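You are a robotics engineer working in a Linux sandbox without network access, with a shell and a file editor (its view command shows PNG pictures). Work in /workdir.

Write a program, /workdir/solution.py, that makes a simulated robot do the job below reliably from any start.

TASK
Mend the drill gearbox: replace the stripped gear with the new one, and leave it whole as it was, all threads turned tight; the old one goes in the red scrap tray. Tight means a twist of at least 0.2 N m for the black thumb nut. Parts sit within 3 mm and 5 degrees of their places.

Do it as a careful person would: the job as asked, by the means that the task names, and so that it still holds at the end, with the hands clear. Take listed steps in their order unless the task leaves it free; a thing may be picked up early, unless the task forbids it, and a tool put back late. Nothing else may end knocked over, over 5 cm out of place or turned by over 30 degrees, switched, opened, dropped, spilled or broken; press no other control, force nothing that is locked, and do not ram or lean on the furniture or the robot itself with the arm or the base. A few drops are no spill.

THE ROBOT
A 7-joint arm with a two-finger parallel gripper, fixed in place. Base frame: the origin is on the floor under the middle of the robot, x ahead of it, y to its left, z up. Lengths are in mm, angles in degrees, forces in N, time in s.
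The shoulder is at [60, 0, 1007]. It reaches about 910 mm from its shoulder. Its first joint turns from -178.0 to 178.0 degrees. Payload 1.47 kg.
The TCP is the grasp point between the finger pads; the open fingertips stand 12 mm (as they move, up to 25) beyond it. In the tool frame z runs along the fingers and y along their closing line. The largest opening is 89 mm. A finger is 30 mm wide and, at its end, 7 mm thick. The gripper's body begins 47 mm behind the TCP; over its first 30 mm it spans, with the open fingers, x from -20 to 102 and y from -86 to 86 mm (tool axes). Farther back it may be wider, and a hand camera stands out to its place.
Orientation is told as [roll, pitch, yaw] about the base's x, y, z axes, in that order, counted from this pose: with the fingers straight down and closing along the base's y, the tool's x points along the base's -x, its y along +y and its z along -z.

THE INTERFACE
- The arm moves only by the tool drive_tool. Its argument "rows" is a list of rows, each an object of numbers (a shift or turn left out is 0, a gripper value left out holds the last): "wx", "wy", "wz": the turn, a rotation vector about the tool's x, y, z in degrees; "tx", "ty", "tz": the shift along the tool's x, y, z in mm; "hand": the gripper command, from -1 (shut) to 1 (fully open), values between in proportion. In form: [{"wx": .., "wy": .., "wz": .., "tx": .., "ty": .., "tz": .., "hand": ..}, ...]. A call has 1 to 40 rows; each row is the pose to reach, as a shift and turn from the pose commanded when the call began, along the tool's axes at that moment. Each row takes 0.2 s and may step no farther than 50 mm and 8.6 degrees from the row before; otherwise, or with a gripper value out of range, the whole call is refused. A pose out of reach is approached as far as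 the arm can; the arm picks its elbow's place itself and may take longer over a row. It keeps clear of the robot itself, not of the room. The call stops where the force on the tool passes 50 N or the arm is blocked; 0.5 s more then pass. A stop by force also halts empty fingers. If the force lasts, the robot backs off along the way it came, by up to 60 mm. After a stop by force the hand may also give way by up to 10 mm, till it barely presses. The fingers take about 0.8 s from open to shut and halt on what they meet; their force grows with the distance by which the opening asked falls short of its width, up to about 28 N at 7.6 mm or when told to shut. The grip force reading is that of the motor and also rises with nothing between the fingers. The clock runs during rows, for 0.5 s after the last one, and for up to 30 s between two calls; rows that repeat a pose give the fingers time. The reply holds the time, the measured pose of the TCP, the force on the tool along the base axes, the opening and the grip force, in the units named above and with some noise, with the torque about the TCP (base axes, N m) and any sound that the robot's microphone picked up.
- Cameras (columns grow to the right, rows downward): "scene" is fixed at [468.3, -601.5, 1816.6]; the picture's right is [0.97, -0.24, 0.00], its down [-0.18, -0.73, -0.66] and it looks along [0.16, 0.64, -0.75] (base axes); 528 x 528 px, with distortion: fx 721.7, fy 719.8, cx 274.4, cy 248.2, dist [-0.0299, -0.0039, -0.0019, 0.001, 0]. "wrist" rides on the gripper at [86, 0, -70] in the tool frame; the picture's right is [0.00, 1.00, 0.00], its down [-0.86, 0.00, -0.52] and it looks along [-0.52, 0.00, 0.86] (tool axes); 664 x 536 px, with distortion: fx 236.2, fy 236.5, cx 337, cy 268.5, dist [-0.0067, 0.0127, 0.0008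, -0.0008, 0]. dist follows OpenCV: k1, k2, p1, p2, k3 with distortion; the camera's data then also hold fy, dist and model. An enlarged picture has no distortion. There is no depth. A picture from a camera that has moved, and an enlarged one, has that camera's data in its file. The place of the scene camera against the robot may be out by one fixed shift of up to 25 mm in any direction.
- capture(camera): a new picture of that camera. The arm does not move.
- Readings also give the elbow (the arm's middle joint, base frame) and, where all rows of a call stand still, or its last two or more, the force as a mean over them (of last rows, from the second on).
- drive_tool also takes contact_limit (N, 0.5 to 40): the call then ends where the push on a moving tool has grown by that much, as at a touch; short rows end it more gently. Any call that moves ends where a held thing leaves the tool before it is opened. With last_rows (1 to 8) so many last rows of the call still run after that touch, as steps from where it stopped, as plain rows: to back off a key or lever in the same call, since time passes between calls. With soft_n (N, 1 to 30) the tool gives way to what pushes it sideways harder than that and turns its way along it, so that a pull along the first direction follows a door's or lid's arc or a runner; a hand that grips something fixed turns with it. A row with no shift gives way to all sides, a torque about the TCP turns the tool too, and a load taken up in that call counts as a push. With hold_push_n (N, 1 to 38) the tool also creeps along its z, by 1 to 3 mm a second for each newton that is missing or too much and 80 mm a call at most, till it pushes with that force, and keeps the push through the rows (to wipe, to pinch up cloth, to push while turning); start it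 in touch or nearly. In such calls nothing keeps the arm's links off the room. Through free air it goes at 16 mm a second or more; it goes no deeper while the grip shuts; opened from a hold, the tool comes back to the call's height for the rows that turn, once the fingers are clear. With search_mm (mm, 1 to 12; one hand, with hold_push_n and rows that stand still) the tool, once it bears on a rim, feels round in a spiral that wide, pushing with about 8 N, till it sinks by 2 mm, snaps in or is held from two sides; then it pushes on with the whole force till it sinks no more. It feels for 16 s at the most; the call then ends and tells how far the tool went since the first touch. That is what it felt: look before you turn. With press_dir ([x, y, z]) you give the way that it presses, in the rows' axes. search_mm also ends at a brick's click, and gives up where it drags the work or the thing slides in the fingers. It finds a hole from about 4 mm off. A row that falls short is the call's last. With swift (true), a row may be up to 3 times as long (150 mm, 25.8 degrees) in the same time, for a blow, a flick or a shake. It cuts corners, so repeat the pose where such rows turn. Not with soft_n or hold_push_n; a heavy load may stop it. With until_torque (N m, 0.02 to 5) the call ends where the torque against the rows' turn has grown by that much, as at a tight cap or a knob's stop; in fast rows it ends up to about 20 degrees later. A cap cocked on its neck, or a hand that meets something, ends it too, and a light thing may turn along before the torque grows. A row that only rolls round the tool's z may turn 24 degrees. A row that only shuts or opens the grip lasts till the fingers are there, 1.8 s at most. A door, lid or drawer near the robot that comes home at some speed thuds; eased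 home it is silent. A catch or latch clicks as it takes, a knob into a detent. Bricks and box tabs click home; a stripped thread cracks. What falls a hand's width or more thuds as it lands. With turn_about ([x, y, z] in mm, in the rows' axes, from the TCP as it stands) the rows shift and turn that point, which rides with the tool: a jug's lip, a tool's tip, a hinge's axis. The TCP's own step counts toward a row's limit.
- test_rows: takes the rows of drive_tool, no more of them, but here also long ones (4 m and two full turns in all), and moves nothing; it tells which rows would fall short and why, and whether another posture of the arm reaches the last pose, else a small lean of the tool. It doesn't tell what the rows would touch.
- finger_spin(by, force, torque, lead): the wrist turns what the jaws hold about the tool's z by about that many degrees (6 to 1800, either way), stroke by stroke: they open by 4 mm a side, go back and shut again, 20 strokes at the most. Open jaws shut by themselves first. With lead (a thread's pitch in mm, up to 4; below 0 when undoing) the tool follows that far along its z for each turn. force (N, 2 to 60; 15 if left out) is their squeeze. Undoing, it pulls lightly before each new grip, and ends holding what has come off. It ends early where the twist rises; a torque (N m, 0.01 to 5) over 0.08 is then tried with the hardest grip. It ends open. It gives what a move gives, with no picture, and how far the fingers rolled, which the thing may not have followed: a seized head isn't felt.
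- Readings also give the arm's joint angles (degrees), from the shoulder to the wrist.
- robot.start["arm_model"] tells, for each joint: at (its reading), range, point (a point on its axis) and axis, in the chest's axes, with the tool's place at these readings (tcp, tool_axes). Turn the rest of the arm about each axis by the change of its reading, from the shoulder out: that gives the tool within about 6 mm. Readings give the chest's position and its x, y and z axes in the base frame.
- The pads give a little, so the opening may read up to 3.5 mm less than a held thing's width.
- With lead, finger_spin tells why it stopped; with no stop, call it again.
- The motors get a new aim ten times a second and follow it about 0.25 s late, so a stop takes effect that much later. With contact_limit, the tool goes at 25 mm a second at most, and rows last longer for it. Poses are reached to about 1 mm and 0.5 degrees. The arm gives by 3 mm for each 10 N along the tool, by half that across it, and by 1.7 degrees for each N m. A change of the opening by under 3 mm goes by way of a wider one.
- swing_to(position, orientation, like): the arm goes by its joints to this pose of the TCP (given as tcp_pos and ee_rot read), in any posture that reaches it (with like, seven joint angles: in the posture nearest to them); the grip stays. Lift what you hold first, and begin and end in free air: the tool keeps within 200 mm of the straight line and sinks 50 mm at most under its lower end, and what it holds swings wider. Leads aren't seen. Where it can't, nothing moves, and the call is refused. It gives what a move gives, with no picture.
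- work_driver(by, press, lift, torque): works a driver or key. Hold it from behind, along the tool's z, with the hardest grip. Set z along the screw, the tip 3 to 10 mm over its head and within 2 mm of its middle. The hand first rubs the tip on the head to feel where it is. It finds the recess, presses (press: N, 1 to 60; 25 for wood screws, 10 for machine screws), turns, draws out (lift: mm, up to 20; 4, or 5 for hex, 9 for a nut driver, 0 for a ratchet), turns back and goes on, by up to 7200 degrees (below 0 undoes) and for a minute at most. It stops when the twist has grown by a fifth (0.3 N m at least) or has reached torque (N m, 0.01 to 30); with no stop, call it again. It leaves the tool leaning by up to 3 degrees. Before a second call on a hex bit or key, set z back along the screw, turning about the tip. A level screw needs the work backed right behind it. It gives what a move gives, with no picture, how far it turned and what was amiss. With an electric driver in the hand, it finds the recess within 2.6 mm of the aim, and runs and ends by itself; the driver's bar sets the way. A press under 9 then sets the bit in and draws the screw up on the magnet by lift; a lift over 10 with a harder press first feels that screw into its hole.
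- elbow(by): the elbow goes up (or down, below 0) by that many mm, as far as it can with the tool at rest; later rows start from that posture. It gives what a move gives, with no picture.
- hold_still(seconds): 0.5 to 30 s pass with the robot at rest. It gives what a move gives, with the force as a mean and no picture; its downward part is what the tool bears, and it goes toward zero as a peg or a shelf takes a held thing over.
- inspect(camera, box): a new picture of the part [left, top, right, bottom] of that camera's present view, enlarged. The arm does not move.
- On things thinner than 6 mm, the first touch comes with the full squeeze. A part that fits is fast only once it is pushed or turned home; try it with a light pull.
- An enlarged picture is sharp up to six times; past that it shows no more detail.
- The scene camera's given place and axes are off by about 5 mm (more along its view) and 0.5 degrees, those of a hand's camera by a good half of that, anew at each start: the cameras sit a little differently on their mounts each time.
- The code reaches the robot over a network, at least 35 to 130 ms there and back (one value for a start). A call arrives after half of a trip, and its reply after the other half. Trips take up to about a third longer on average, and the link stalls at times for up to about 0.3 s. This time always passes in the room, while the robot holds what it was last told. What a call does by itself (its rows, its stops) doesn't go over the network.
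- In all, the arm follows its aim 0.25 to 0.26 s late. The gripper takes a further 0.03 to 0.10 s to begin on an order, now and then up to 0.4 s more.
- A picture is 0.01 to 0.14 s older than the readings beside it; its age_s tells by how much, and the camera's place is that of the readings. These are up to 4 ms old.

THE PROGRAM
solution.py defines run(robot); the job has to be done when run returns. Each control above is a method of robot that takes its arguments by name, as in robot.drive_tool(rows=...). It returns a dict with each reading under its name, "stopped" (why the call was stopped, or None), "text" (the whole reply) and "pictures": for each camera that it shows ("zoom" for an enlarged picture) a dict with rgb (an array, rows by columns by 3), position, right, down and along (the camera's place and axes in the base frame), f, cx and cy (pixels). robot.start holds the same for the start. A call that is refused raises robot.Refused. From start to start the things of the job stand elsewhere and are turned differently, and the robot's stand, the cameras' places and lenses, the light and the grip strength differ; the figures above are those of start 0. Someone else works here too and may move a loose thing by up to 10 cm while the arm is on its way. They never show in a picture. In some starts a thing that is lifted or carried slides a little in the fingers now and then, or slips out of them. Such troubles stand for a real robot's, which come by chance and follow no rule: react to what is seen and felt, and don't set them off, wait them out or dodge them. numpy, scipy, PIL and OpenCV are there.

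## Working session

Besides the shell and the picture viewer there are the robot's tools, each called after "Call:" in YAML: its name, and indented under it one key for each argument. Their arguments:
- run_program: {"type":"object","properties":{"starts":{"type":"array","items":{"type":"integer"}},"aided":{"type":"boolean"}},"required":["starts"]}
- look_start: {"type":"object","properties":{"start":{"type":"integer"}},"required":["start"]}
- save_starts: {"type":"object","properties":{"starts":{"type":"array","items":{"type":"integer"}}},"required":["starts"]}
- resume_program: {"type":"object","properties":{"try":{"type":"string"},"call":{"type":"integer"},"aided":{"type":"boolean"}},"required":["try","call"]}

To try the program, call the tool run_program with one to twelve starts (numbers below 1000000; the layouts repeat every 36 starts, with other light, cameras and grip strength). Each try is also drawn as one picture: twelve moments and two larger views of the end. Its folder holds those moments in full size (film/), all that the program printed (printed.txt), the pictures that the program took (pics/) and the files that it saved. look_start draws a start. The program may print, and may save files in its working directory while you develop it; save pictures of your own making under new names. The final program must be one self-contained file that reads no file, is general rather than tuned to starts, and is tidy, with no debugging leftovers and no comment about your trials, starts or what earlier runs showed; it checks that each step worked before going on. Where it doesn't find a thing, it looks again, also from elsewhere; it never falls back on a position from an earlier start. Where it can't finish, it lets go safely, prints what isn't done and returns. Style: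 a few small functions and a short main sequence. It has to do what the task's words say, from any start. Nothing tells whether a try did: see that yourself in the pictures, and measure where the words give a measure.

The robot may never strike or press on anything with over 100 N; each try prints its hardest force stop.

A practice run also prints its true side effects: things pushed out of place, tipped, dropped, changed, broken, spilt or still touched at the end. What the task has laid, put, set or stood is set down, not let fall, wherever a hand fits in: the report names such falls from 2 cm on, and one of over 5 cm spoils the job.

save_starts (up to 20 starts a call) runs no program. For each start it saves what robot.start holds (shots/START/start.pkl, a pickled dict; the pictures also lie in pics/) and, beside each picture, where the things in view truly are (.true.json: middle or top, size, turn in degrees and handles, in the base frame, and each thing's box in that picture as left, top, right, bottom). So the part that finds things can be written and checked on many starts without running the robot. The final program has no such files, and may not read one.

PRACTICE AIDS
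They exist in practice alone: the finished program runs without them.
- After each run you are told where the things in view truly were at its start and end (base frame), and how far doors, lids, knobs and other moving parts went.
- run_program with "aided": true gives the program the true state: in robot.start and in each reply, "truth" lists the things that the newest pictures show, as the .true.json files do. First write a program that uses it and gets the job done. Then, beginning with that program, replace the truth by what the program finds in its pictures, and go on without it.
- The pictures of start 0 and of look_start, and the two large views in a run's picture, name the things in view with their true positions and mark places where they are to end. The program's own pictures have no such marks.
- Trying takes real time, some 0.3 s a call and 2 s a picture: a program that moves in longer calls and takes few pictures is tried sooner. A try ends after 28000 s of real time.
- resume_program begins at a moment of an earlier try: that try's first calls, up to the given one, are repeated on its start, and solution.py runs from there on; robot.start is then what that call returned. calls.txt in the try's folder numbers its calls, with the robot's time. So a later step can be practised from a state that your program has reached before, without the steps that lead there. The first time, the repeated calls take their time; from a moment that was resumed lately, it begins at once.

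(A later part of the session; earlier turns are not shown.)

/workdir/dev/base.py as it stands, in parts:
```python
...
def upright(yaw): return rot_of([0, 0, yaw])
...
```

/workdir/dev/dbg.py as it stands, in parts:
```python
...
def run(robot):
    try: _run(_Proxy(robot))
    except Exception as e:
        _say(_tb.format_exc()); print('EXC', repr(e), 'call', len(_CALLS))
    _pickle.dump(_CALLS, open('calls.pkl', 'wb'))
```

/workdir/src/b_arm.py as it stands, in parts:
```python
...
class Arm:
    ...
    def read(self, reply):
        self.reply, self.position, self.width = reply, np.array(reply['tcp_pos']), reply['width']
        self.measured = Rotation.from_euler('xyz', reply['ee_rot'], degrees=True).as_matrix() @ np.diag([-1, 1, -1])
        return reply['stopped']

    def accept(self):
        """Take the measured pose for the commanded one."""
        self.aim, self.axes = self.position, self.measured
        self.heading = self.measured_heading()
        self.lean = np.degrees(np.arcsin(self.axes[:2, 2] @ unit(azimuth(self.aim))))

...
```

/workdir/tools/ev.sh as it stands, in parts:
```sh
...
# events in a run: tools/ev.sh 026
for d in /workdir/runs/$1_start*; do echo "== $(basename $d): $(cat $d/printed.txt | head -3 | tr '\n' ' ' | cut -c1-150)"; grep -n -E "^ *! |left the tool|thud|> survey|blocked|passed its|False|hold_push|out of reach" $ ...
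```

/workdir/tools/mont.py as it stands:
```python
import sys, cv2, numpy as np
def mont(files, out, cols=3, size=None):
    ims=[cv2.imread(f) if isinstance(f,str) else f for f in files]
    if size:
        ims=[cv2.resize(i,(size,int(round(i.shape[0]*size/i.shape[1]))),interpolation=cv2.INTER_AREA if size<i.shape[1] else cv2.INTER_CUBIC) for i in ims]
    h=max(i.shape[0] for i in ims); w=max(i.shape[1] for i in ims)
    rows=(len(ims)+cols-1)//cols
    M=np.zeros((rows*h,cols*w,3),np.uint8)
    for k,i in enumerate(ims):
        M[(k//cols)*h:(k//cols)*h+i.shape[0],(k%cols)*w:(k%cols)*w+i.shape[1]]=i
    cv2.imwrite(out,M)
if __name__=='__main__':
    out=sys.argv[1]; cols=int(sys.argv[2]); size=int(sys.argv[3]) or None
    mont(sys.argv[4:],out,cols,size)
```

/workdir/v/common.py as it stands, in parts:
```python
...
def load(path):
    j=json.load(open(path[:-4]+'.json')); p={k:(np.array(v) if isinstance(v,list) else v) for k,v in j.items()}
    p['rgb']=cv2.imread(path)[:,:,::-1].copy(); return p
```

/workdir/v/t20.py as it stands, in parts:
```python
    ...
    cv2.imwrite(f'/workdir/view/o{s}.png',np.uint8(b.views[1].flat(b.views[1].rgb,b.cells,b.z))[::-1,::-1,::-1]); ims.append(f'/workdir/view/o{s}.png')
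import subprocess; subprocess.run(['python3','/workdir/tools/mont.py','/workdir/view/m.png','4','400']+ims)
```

View /workdir/view/m.png

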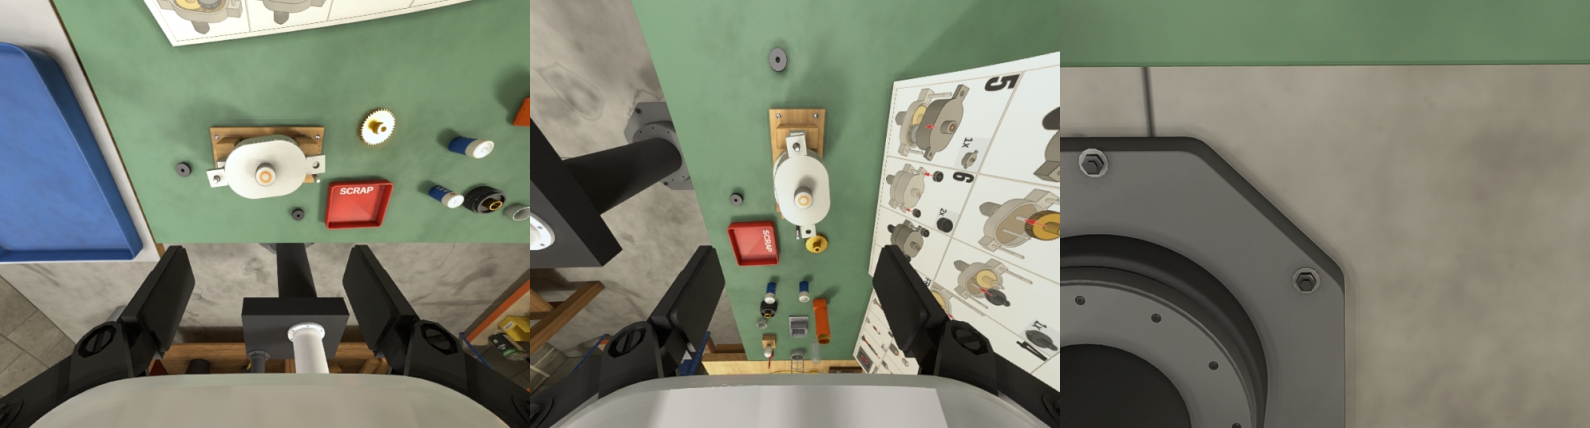

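```bash
cd /workdir
python3 - <<'EOF'
import re,pickle,glob,subprocess
d='/workdir/runs/026_start16'
c=pickle.load(open(d+'/calls.pkl','rb'))
pics=sorted(glob.glob(d+'/pics/*.png'))[2:]
calls=[i+1 for i,(n,k,r) in enumerate(c) if n in('inspect','capture')]
print(len(pics),len(calls))
L=open(d+'/log.txt').read().split('\n')
out=[]
for i,l in enumerate(L):
    m=re.search(r'#(\d+) inspect',l)
    if m and ('> see' in L[i-1] or 'drive' in L[i-1]) and int(m.group(1))>150: 
        p=pics[calls.index(int(m.group(1)))]; print(m.group(1),p[-12:],L[i-1].strip()[:50]); out.append(p)
subprocess.run(['python3','/workdir/tools/mont.py','/workdir/view/m.png','4','400']+[out[k] for k in (1,2,5,6,9,10,13,14,17,18,7,11)])
EOF
```

```text
38 38
157 191_zoom.png > see (., new gear, [718.66  33.26 768.7 ], 12)
161 195_zoom.png > see (., new gear, [718.52  33.22 768.7 ], 4)
169 204_zoom.png #167 drive 3  t 310.5 p [665.1, 196.5, 907.7] r [0
175 210_zoom.png > see (., new gear, [665.07 196.72 846.7 ], 4, 0.3
179 215_zoom.png > see (., double gear, [664.52 -26.62 778.7 ], 12)
183 219_zoom.png > see (., double gear, [665.83 -26.3  778.7 ], 4)
191 227_zoom.png #189 drive 2  t 338.2 p [665.1, 161.8, 919.1] r [0
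197 234_zoom.png > see (., double gear, [664.89 162.55 856.7 ], 4, 
201 238_zoom.png > see (., bush, [539.02 189.68 753.7 ], 12)
205 242_zoom.png > see (., bush, [538.67 189.43 753.7 ], 4)
213 251_zoom.png #211 drive 4  t 362.6 p [665.2, 196.7, 897.0] r [0
219 257_zoom.png > see (., bush, [665.07 196.72 859.7 ], 4, 0.36)
223 261_zoom.png > see (., cover, [548.3  306.65 796.7 ], 12)
227 265_zoom.png > see (., cover, [549.36 306.5  796.7 ], 4)
235 274_zoom.png #233 drive 3  t 387.0 p [664.7, 178.9, 909.0] r [0
241 280_zoom.png > see (., cover, [665.   180.38 886.5 ], 4, 0.36)
245 284_zoom.png > see (., thumb nut, [547.86 117.66 755.7 ], 12)
249 289_zoom.png > see (., thumb nut, [547.83 117.91 755.7 ], 4)
257 297_zoom.png #255 drive 3  t 412.4 p [664.2, 120.5, 913.8] r [-
286 329_zoom.png > see (., thumb nut, [664.86 119.38 883.2 ], 4, 0.
290 333_zoom.png > see (., thumb nut, [656.36 333.4  755.7 ], 12)
294 338_zoom.png > see (., thumb nut, [656.75 334.14 755.7 ], 4)
302 346_zoom.png #300 drive 3  t 510.8 p [664.1, 241.4, 914.2] r [0
331 378_zoom.png > see (., thumb nut, [665.14 241.38 883.2 ], 4, 0.
```

View /workdir/view/m.png

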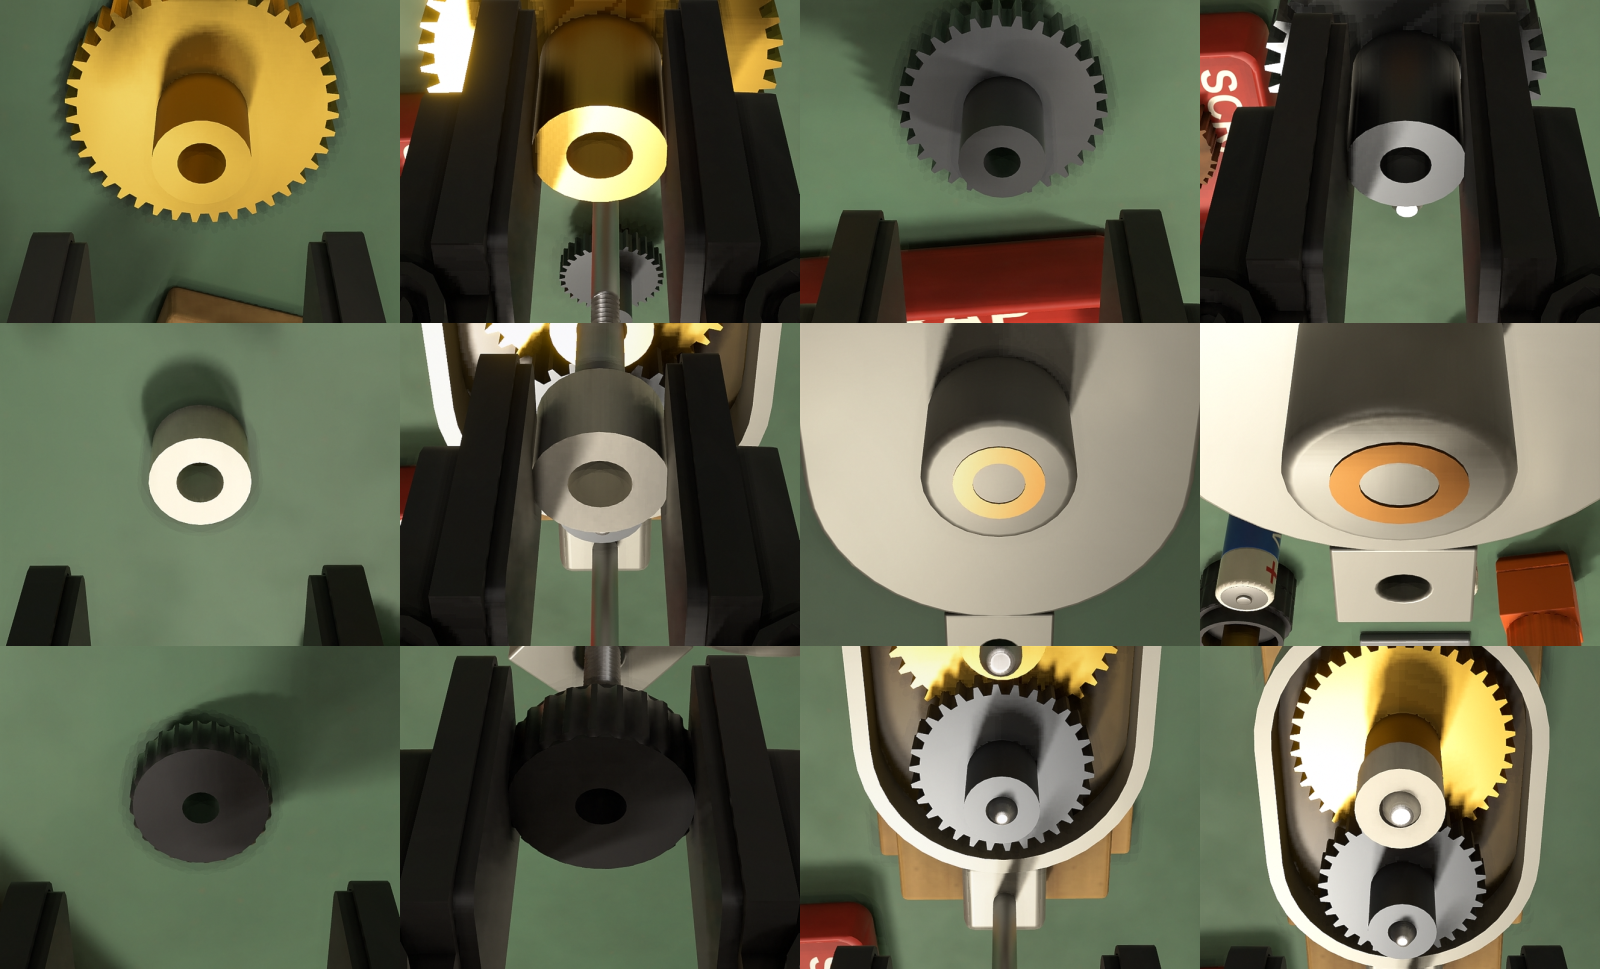

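```bash
cd /workdir && ls && cat build.sh && wc -l src/* dev/* && cat src/a_view.py src/b_arm.py
```

```text
build.sh
dev
pics
runs
shots
solution.py
src
src_v1
start0
tools
v
view
#!/bin/bash
cd /workdir; cat src/*.py "$@" > solution.py; python3 -c "import ast;ast.parse(open('/workdir/solution.py').read())"
  129 src/a_view.py
  133 src/b_arm.py
  176 src/c_bench.py
  336 src/d_job.py
   95 dev/base.py
   60 dev/dbg.py
   19 dev/e1.py
   16 dev/e10.py
   24 dev/e11.py
   26 dev/e12.py
    8 dev/e13.py
    8 dev/e14.py
   19 dev/e15.py
   12 dev/e2.py
   13 dev/e3.py
   20 dev/e4.py
   16 dev/e5.py
   31 dev/e6.py
   16 dev/e7.py
   20 dev/e8.py
   23 dev/e9.py
   21 dev/grid.py
   27 dev/s1.py
 1248 total
from dataclasses import dataclass
from functools import cached_property

import cv2
import numpy as np
from scipy.optimize import least_squares
from scipy.spatial.transform import Rotation

BENCH = 740.0
STUD = 61.0
NUT_TOP = 142.5
COVER_TOP = 145.8


def unit(degrees):
    return np.array([np.cos(np.radians(degrees)), np.sin(np.radians(degrees))])


def bearing(vector):
    return np.degrees(np.arctan2(vector[1], vector[0]))


def wrap(degrees, period=360.0):
    return (degrees + period / 2) % period - period / 2


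def turn_by(vector):
    return Rotation.from_rotvec(vector, degrees=True).as_matrix()


def grid(half, step):
    """Offsets (x, y) of a square grid round its middle."""
    ticks = np.arange(-round(half / step), round(half / step) + 1) * step
    return np.stack(np.meshgrid(ticks, ticks, indexing='ij'), -1)


def spread(image, kernel):
    return cv2.filter2D(np.float32(image), -1, np.float32(kernel), borderType=cv2.BORDER_CONSTANT)


def share(image, region):
    """The share of the region that the image covers, for the region laid on every cell."""
    return spread(image, region / region.sum())


def peak(score):
    return np.unravel_index(np.argmax(score), score.shape)


class View:
    """A picture with its camera; mount is the camera's shift and turn from its given place."""

    def __init__(self, picture, mount=np.zeros(6)):
        self.picture = picture
        self.rgb = np.float32(picture['rgb'])
        axes = np.column_stack([picture['right'], picture['down'], picture['along']])
        self.position = picture['position'] + axes @ mount[:3]
        self.axes = axes @ turn_by(mount[3:])

    def pixels(self, points):
        picture = self.picture
        x, y, z = np.moveaxis((points - self.position) @ self.axes, -1, 0)
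        x, y = x / np.maximum(z, 1), y / np.maximum(z, 1)
        k1, k2, p1, p2, k3 = picture.get('dist', np.zeros(5))
        r2 = np.minimum(x * x + y * y, 4)
        gain = 1 + r2 * (k1 + r2 * (k2 + r2 * k3))
        u = x * gain + 2 * p1 * x * y + p2 * (r2 + 2 * x * x)
        v = y * gain + 2 * p2 * x * y + p1 * (r2 + 2 * y * y)
        return np.stack([picture['cx'] + picture['f'] * u, picture['cy'] + picture.get('fy', picture['f']) * v], -1)

    def flat(self, image, places, z):
        """The image as it falls on the places (x, y) of a level plane."""
        points = np.concatenate([places, np.full(places.shape[:-1] + (1,), z)], -1)
        return cv2.remap(np.float32(image), np.float32(self.pixels(points)), None, cv2.INTER_LINEAR)

    @cached_property
    def colours(self):
        """Masks of the colours that matter, with the green mat as the standard of light."""
        rgb = cv2.GaussianBlur(self.rgb, (0, 0), 0.6) + 2
        greenish = rgb[..., 1] > 1.1 * np.maximum(rgb[..., 0], rgb[..., 2])
        standard = np.median(rgb[greenish], 0) if greenish.mean() > 0.01 else np.full(3, 120.0)
        r, g, b = np.moveaxis(rgb / standard * [0.78, 1, 0.78], -1, 0)
        mat = (g > 1.13 * r) & (g > 1.13 * b) & (g < 1.7 * r) & (g > 0.2)
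        plain = ~mat & (np.maximum(r, b) < 1.25 * np.minimum(r, b)) & (g < 1.25 * r) & (r < 1.25 * g)
        return dict(mat=mat, plain=plain, light=g, red=(r > 1.5 * g) & (b > 0.7 * g),
                    warm=~mat & (r > 0.95 * g) & (r < 1.9 * g) & (g > 1.2 * b))


def ring_map(view, places, z, radii):
    """For each place of a square grid, the share of these level circles round it that shows as an edge."""
    step = places[1, 0, 0] - places[0, 0, 0]
    image = cv2.GaussianBlur(view.flat(np.sqrt(view.rgb + 4), places, z), (0, 0), 1.2)
    gx, gy = np.gradient(image, axis=(0, 1))
    edges = ((gx + 1j * gy) ** 2).sum(-1) / ((gx * gx + gy * gy).sum(-1) + 0.01)
    around = grid(max(radii) + 4 * step, step) @ [1, 1j]
    rings = [np.exp(-0.5 * ((abs(around) - radius) / step) ** 2) for radius in radii]
    kernel = sum(ring / ring.sum() for ring in rings) * np.exp(2j * np.angle(around)) / len(radii)
    return spread(edges.real, kernel.real) + spread(edges.imag, kernel.imag)


def find_rings(view, guess, radii, reach):
    """The middle of level, concentric circles within reach of the guess, and how well they show (0 to 1)."""
    offsets = grid(max(radii) + reach + 1, 0.2)
    score = ring_map(view, guess[:2] + offsets, guess[2], radii)
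    i, j = peak(np.where(np.abs(offsets).max(-1) <= reach, score, -1))
    weights = np.maximum(score[i - 3:i + 4, j - 3:j + 4] - 0.85 * abs(score[i, j]), 0)[..., None] + 1e-9
    middle = (offsets[i - 3:i + 4, j - 3:j + 4] * weights).sum((0, 1)) / weights.sum()
    return guess + np.r_[middle, 0], score[i, j]


def spot_gearbox(view, near, half, step):
    """The best match for two dark nuts beside a grey cover over a wooden base: score, place, long axis."""
    places, masks = near + grid(half, step), view.colours
    rims = ring_map(view, near + grid(half, step / 3), BENCH + NUT_TOP, [12.5])
    dull = view.flat(~masks['mat'] & ~masks['warm'] & (masks['light'] < 1.3), places, BENCH + NUT_TOP)
    nuts = cv2.dilate(rims, np.ones((5, 5)))[::3, ::3].clip(0) * share(dull, np.hypot(*grid(10, step).T) < 10)
    grey = view.flat(masks['plain'] & (masks['light'] > 0.7), places, BENCH + 128)
    wood, mat = view.flat(masks['warm'], places, BENCH + 10), view.flat(masks['mat'], places, BENCH)
    offsets, best = grid(130, step), (0, near, 0)
    for axis in np.arange(0, 180, step):
        along, across = offsets @ unit(axis), np.abs(offsets @ unit(axis + 90))
        base = (np.abs(along) < 95) & (across < 40)
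        score = (np.minimum(*(share(nuts, np.hypot(along - side, across) < step) for side in (STUD, -STUD)))
                 * share(grey, np.hypot(np.maximum(np.abs(along) - 12, 0), across) < 34)
                 * np.minimum(share(wood, base) / 0.25, 1)
                 * np.minimum(share(mat, (np.abs(along) < 125) & (across < 100) & ~base) / 0.25, 1))
        if score.max() > best[0]:
            best = score.max(), places[peak(score)], axis
    return best


SHOULDER = np.array([60.0, 0.0, 1007.0])
UP = np.array([0.0, 0.0, 1.0])
CAMERA = dict(position=[86, 0, -70], right=[0, 1, 0], down=[-0.856, 0, -0.517], along=[-0.517, 0, 0.856])


class Stuck(Exception):
    """The job can't go on."""


class Dropped(Exception):
    """The held part is no longer between the fingers."""


def azimuth(place):
    return bearing((place[..., :2] - SHOULDER[:2]).T)


def least_lean(position):
    """How far the tool has to lean toward the robot for the arm to reach the position."""
    out, up = np.linalg.norm(position[:2] - SHOULDER[:2]), position[2] - SHOULDER[2]
    for lean in range(45):
        c, s = unit(lean)
        if np.hypot(out * c + up * s - 76, out * s - up * c - 246.7) < 644:
            break
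    return lean


def tool_axes(position, heading, lean=0):
    """The tool's axes with its camera toward the heading and its top leaning toward the robot."""
    level = turn_by([0, 0, heading]) @ np.diag([1.0, -1.0, -1.0])
    return turn_by(np.r_[unit(azimuth(position) - 90) * lean, 0]) @ level


def hand(opening):
    return float(np.clip(2 * opening / 89 - 1, -1, 1))


class Arm:
    """Moves in base coordinates. It keeps the commanded pose (aim, axes) beside the measured one."""

    def __init__(self, robot):
        self.robot, self.mount = robot, np.zeros(6)
        self.read(robot.hold_still(seconds=0.5))
        self.accept()

    def read(self, reply):
        self.reply, self.position, self.width = reply, np.array(reply['tcp_pos']), reply['width']
        self.measured = Rotation.from_euler('xyz', reply['ee_rot'], degrees=True).as_matrix() @ np.diag([-1, 1, -1])
        return reply['stopped']

    def accept(self):
        """Take the measured pose for the commanded one."""
        self.aim, self.axes = self.position, self.measured
        self.heading = self.measured_heading()
        self.lean = np.degrees(np.arcsin(self.axes[:2, 2] @ unit(azimuth(self.aim))))

    def measured_heading(self):
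        by_joint = azimuth(self.position) - self.reply['joint angles'][6]
        return by_joint + wrap(bearing(self.measured[:, 1]) + 90 - by_joint)

    def command(self, pose):
        self.aim, self.heading, self.lean = pose[:3], pose[3], pose[4]
        self.axes = tool_axes(self.aim, self.heading, self.lean)

    def row(self, pose):
        turn = Rotation.from_matrix(self.axes.T @ tool_axes(pose[:3], *pose[3:])).as_rotvec(degrees=True)
        values = np.r_[self.axes.T @ (pose[:3] - self.aim), turn]
        return dict(zip(('tx', 'ty', 'tz', 'wx', 'wy', 'wz'), map(float, values)))

    def move(self, position, heading=None, lean=0, step=40, **options):
        """Go in a straight line, leaning more where the reach needs it. Returns why it stopped, or None."""
        position = np.array(position, float)
        start = np.r_[self.aim, self.heading, self.lean]
        end = np.r_[position, self.heading if heading is None else heading, max(lean, least_lean(position))]
        way = end - start
        count = int(max(np.linalg.norm(way[:3]) / step, np.hypot(way[3], way[4] * 1.5) / 7.5)) + 1
        for leg in np.array_split(np.linspace(start, end, count + 1)[1:], -(-count // 22)):
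            stopped = self.read(self.robot.drive_tool(rows=[self.row(pose) for pose in leg], **options))
            if not stopped:
                self.command(leg[-1])
            elif "row's line" in stopped:
                self.command(start + way * ((self.position - start[:3]) @ way[:3] / (way[:3] @ way[:3] + 1e-9)))
                return stopped
            else:
                self.accept()
                if 'left the tool' in stopped:
                    raise Dropped
                return stopped

    def feel(self):
        """Push down lightly and feel round till the held part sinks."""
        self.read(self.robot.drive_tool(rows=[dict(tz=0)] * 3, hold_push_n=8, search_mm=3))
        self.accept()

    def roll(self, heading, rise=0.0, opening=None, **options):
        """Set the fingers if asked, then roll quickly about the tool's axis to the heading."""
        turn, rows = heading - self.heading, [] if opening is None else [dict(hand=hand(opening))]
        for part in np.linspace(0, 1, int(abs(turn) / 24.01) + 2)[1:]:
            rows.append(dict(wz=float(-turn * part), tz=float(-rise * part)))
        stopped = self.read(self.robot.drive_tool(rows=rows, **options))
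        part = np.clip((self.measured_heading() - self.heading) / (turn + 1e-9), 0, 1) if stopped else 1
        self.command(np.r_[self.aim + UP * rise * part, self.heading + turn * part, self.lean])
        return stopped

    def fingers(self, opening):
        self.read(self.robot.drive_tool(rows=[dict(hand=hand(opening))]))

    def face(self, place):
        """Swing to a high pose toward the place, elbow up and wrist in the middle of its range."""
        heading = azimuth(place)
        position = np.r_[SHOULDER[:2] + 450 * unit(heading), BENCH + 350]
        self.read(self.robot.swing_to(position=position.tolist(), orientation=[0, 0, float(wrap(heading - 180))],
                                      like=[float(heading), 0, 0, 90, 0, 90, 0]))
        self.command(np.r_[position, heading, 0])

    def look(self, point=None, radius=None):
        """A picture from the hand at rest; enlarged to the given radius round a point, if there is one."""
        self.read(self.robot.hold_still(seconds=0.5))
        camera = {key: self.measured @ value for key, value in CAMERA.items()}
        camera['position'] += self.position
        if point is None:
            picture = self.robot.capture(camera='wrist')['pictures']['wrist']
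        else:
            lens = self.robot.start['pictures']['wrist']
            size = np.array(lens['rgb'].shape[1::-1])
            half = lens['f'] * radius / ((point - camera['position']) @ camera['along'])
            half = size * np.clip(half / size[1], 1 / 12, 1 / 2)
            middle = np.clip(View(dict(lens, **camera), self.mount).pixels(point), half, size - half)
            box = [int(edge) for edge in np.r_[middle - half, middle + half]]
            picture = self.robot.inspect(camera='wrist', box=box)['pictures']['zoom']
        return View(dict(picture, position=camera['position']), self.mount)
```

```bash
cd /workdir && cat src/c_bench.py
```

```text
@dataclass(eq=False)
class Part:
    """Sizes in mm. A part's place is the middle of its top face."""
    name: str
    colour: str
    rings: tuple            # radii of the circles on the top face
    radius: float
    height: float
    width: float            # between the fingers
    opening: float          # of the fingers on their way to it
    grip: float             # height of the TCP over the top face
    entry: float            # height over its seat at which it meets the shaft or stud
    seat: np.ndarray = None
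    place: np.ndarray = None
    heading: float = 0.0
    held: np.ndarray = None  # its place in the tool's axes


def thumb_nut():
    return Part('thumb nut', 'plain', (3.25, 12.5), 13, 15, 25.5, 36, 11.5, 14)


def gear(name):
    return Part(name, 'warm', (4.25, 9), 25.5, 28, 17.7, 30, 9.5, 45)


COVER_RINGS = (4, 7)
TRAVEL = 205.0
CELL = 3.0


def outlines(mask):
    return cv2.findContours(mask, cv2.RETR_EXTERNAL, cv2.CHAIN_APPROX_SIMPLE)[0]


def slab(x0, x1, y0, y1, z):
    x, y = np.meshgrid(np.linspace(x0, x1, int((x1 - x0) / 12) + 2), np.linspace(y0, y1, int((y1 - y0) / 12) + 2))
    return np.column_stack([x.ravel(), y.ravel(), np.full(x.size, z)])


def hand_outline(opening):
    """Points on the underside of the fingers, the gripper's body and its camera, in the tool's axes."""
    gap = opening / 2
    fingers = [(gap + 7, 24 if opening < 60 else 12), (gap + 12, 8), (gap + 22, -14), (gap + 36, -32), (gap * 0.74 + 56, -45)]
    return np.vstack([slab(-15, 15, -y, y, z) for y, z in fingers] + [
        slab(-38, 38, -54, 54, -47), slab(-58, -38, -19, 19, -83), slab(-58, -38, -19, 19, -122),
        slab(76, 112, -22, 22, -63), slab(76, 112, -22, 22, -103), slab(-55, 55, -55, 55, -160)])


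class Bench:
    """The gearbox's place, and a map round it. u points away from the robot, v along the gearbox to the left."""

    def __init__(self, middle, axis, z=BENCH):
        self.middle, self.z = middle, z
        self.out = azimuth(middle) + wrap(axis + 90 - azimuth(middle), 180)
        self.frame = np.array([unit(self.out), unit(self.out + 90)])
        self.uv = grid(450, CELL)
        self.cells = middle + self.uv @ self.frame
        self.parts, self.closed = [], True

    def at(self, u, v, height):
        return np.r_[self.middle + np.array([u, v]) @ self.frame, self.z + height]

    def near(self, place, radius):
        return np.linalg.norm(self.cells - place[:2], axis=-1) < radius

    def seen(self, views, colour, height):
        """Where any of the views shows the colour at that height over the bench."""
        return np.uint8(np.any([view.flat(view.colours[colour], self.cells, self.z + height) > 0.5 for view in views], 0))

    def chart(self, views):
        """Map the free mat, what stands on it, and the instruction sheet that leans back from its far edge."""
        clear = np.array([cv2.morphologyEx(self.seen(views, 'mat', height), cv2.MORPH_OPEN, np.ones((3, 3)))
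                          for height in range(0, 110, 10)])
        u, v = self.uv[:, 0, 0], self.uv[0, :, 1]
        edge = np.column_stack([np.where(clear[0], u[:, None], 0).max(0), v])[np.abs(v) < 170]
        _, angle, foot = max(((np.abs(edge @ unit(angle) - foot) < 4).sum(), angle, foot)
                             for angle in range(-30, 31) for foot in edge @ unit(angle))
        self.sheet = 2 * (self.uv @ unit(angle) - foot + 5)
        rim = cv2.convexHull(max(outlines(clear[0]), key=cv2.contourArea))
        inside = cv2.erode(cv2.fillConvexPoly(np.zeros_like(clear[0]), rim, 1), np.ones((5, 5))) & (self.sheet < 0)
        self.standing = np.where(inside, 10 * np.cumprod(1 - clear, 0).sum(0), 45.0)
        self.views, self.mat, self.tray = views, self.standing == 0, self.find_tray(views)
        self.standing[self.within(50, 105)] = 0
        if self.tray is not None:
            self.standing[self.near(self.tray, 85) & (self.standing > 25)] = 25

    def within(self, half_u, half_v):
        return (np.abs(self.uv) < [half_u, half_v]).all(-1)

    def find_tray(self, views):
        red = cv2.morphologyEx(self.seen(views, 'red', 12), cv2.MORPH_CLOSE, np.ones((7, 7))) * (self.sheet < 0)
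        for (j, i), sides, _ in map(cv2.minAreaRect, outlines(red)):
            if 85 < min(sides) * CELL and max(sides) * CELL < 150:
                return self.cells[round(i), round(j)]

    def heights(self, target=None, radius=0):
        """How high things stand on each cell, leaving out what is within the radius of the target."""
        heights = self.standing.copy()
        for part in self.parts:
            if part.place is not None:
                heights[self.footprint(part)] = part.place[2] - self.z
        if target is not None:
            heights[self.near(target, radius)] = 0
        for half_u, half_v, height in (42, 97, 15), (36, 88, 90), (36, 50, 128 * self.closed), (14, 75, 146):
            heights = np.maximum(heights, height * self.within(half_u, half_v))
        return np.maximum(heights, self.sheet)

    def blobs(self, part):
        """Places on the mat where something of the part's size and colour lies, likeliest first."""
        size = min(part.radius, 35)
        radii = np.hypot(*grid(size + 15, CELL).T)
        colour = self.seen(self.views, part.colour, part.height / 3)
        loose = ~self.mat & ~self.within(42, 97) & (self.sheet < 0)
        score = (share(loose, radii < size - 3) ** 3 * np.minimum(share(colour, radii < size) / 0.5, 1)
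                 * share(self.mat, (radii > size + 3) & (radii < size + 12)))
        for other in self.parts:
            if other is not part and other.place is not None:
                score[self.footprint(other)] = 0
        for _ in range(3):
            if score.max() > 0.25:
                place = self.cells[peak(score)]
                score[self.near(place, size + 10)] = 0
                yield np.r_[place, self.z + part.height]

    def footprint(self, part):
        offsets, half_width = self.cells - part.place[:2], min(part.radius, 35)
        along = np.maximum(np.abs(offsets @ unit(part.heading)) - part.radius + half_width, 0)
        return np.hypot(along, offsets @ unit(part.heading + 90)) < half_width

    def best_pose(self, positions, outline, turns, lean, heights, costs=0):
        """Of the tool positions and the turns from their azimuth, the pair with the most room: room, position, heading."""
        gaps = np.array([cv2.distanceTransform(np.uint8(heights <= max(level - 5, 0)), cv2.DIST_L2, 5) * CELL
                         for level in range(0, 400, 10)])
        facing, rooms = azimuth(positions), []
        for turn in turns:
            points = outline @ tool_axes(SHOULDER + [1, 0, 0], turn, lean).T
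            level = ((positions[:, 2:] + points[:, 2] - self.z) // 10).astype(int).clip(0, len(gaps) - 1)
            uv = ((positions[:, :2] - self.middle) @ [1, 1j])[:, None] + np.outer([1, 1j] @ unit(facing), points[:, :2] @ [1, 1j])
            uv = uv / ([1, 1j] @ unit(self.out)) / CELL + (len(self.uv) // 2) * (1 + 1j)
            i, j = (np.rint(index).astype(int).clip(0, len(self.uv) - 1) for index in (uv.real, uv.imag))
            rooms.append(gaps[level, i, j].min(1))
        rooms = np.array(rooms)
        k, n = peak(np.minimum(rooms, 24) + 0.01 * np.minimum(rooms, 60) - costs - 0.002 * np.abs(turns)[:, None])
        return rooms[k, n], positions[n], facing[n] + turns[k]


def gearbox_marks(middle, axis, z):
    """The ring on the cover and the two nuts: places and radii."""
    nuts = [(np.r_[middle + side * unit(axis), z + NUT_TOP], thumb_nut().rings) for side in (STUD, -STUD)]
    return [(np.r_[middle, z + COVER_TOP], COVER_RINGS)] + nuts


def calibrate(pictures, bench):
    """Fit the camera's mount and the gearbox's place to close pictures: the mount and the bench, or None."""
    fit = np.r_[np.zeros(6), bench.middle, bench.out + 90, bench.z]
    for reach in (12, 2):
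        sightings = []
        for view in (View(picture, fit[:6]) for picture in pictures):
            for k, (place, rings) in enumerate(gearbox_marks(fit[6:8], *fit[8:])):
                found, score = find_rings(view, place, rings, reach)
                if score > 0.5:
                    scale = (found - view.position) @ view.axes[:, 2] / view.picture['f']
                    sightings.append((view.picture, k, view.pixels(found), scale))
        if len(sightings) < 1.8 * len(pictures):
            return None

        def misses(fit):
            marks = gearbox_marks(fit[6:8], *fit[8:])
            return np.concatenate([(View(picture, fit[:6]).pixels(marks[k][0]) - pixel) * scale
                                   for picture, k, pixel, scale in sightings] + [fit[:3] * 0.01, fit[3:6] * 0.1])
        fit = least_squares(misses, fit, loss='soft_l1', f_scale=0.15).x
    if np.median(np.abs(misses(fit))) < 0.3:
        return fit[:6], Bench(fit[6:8], *fit[8:])
```

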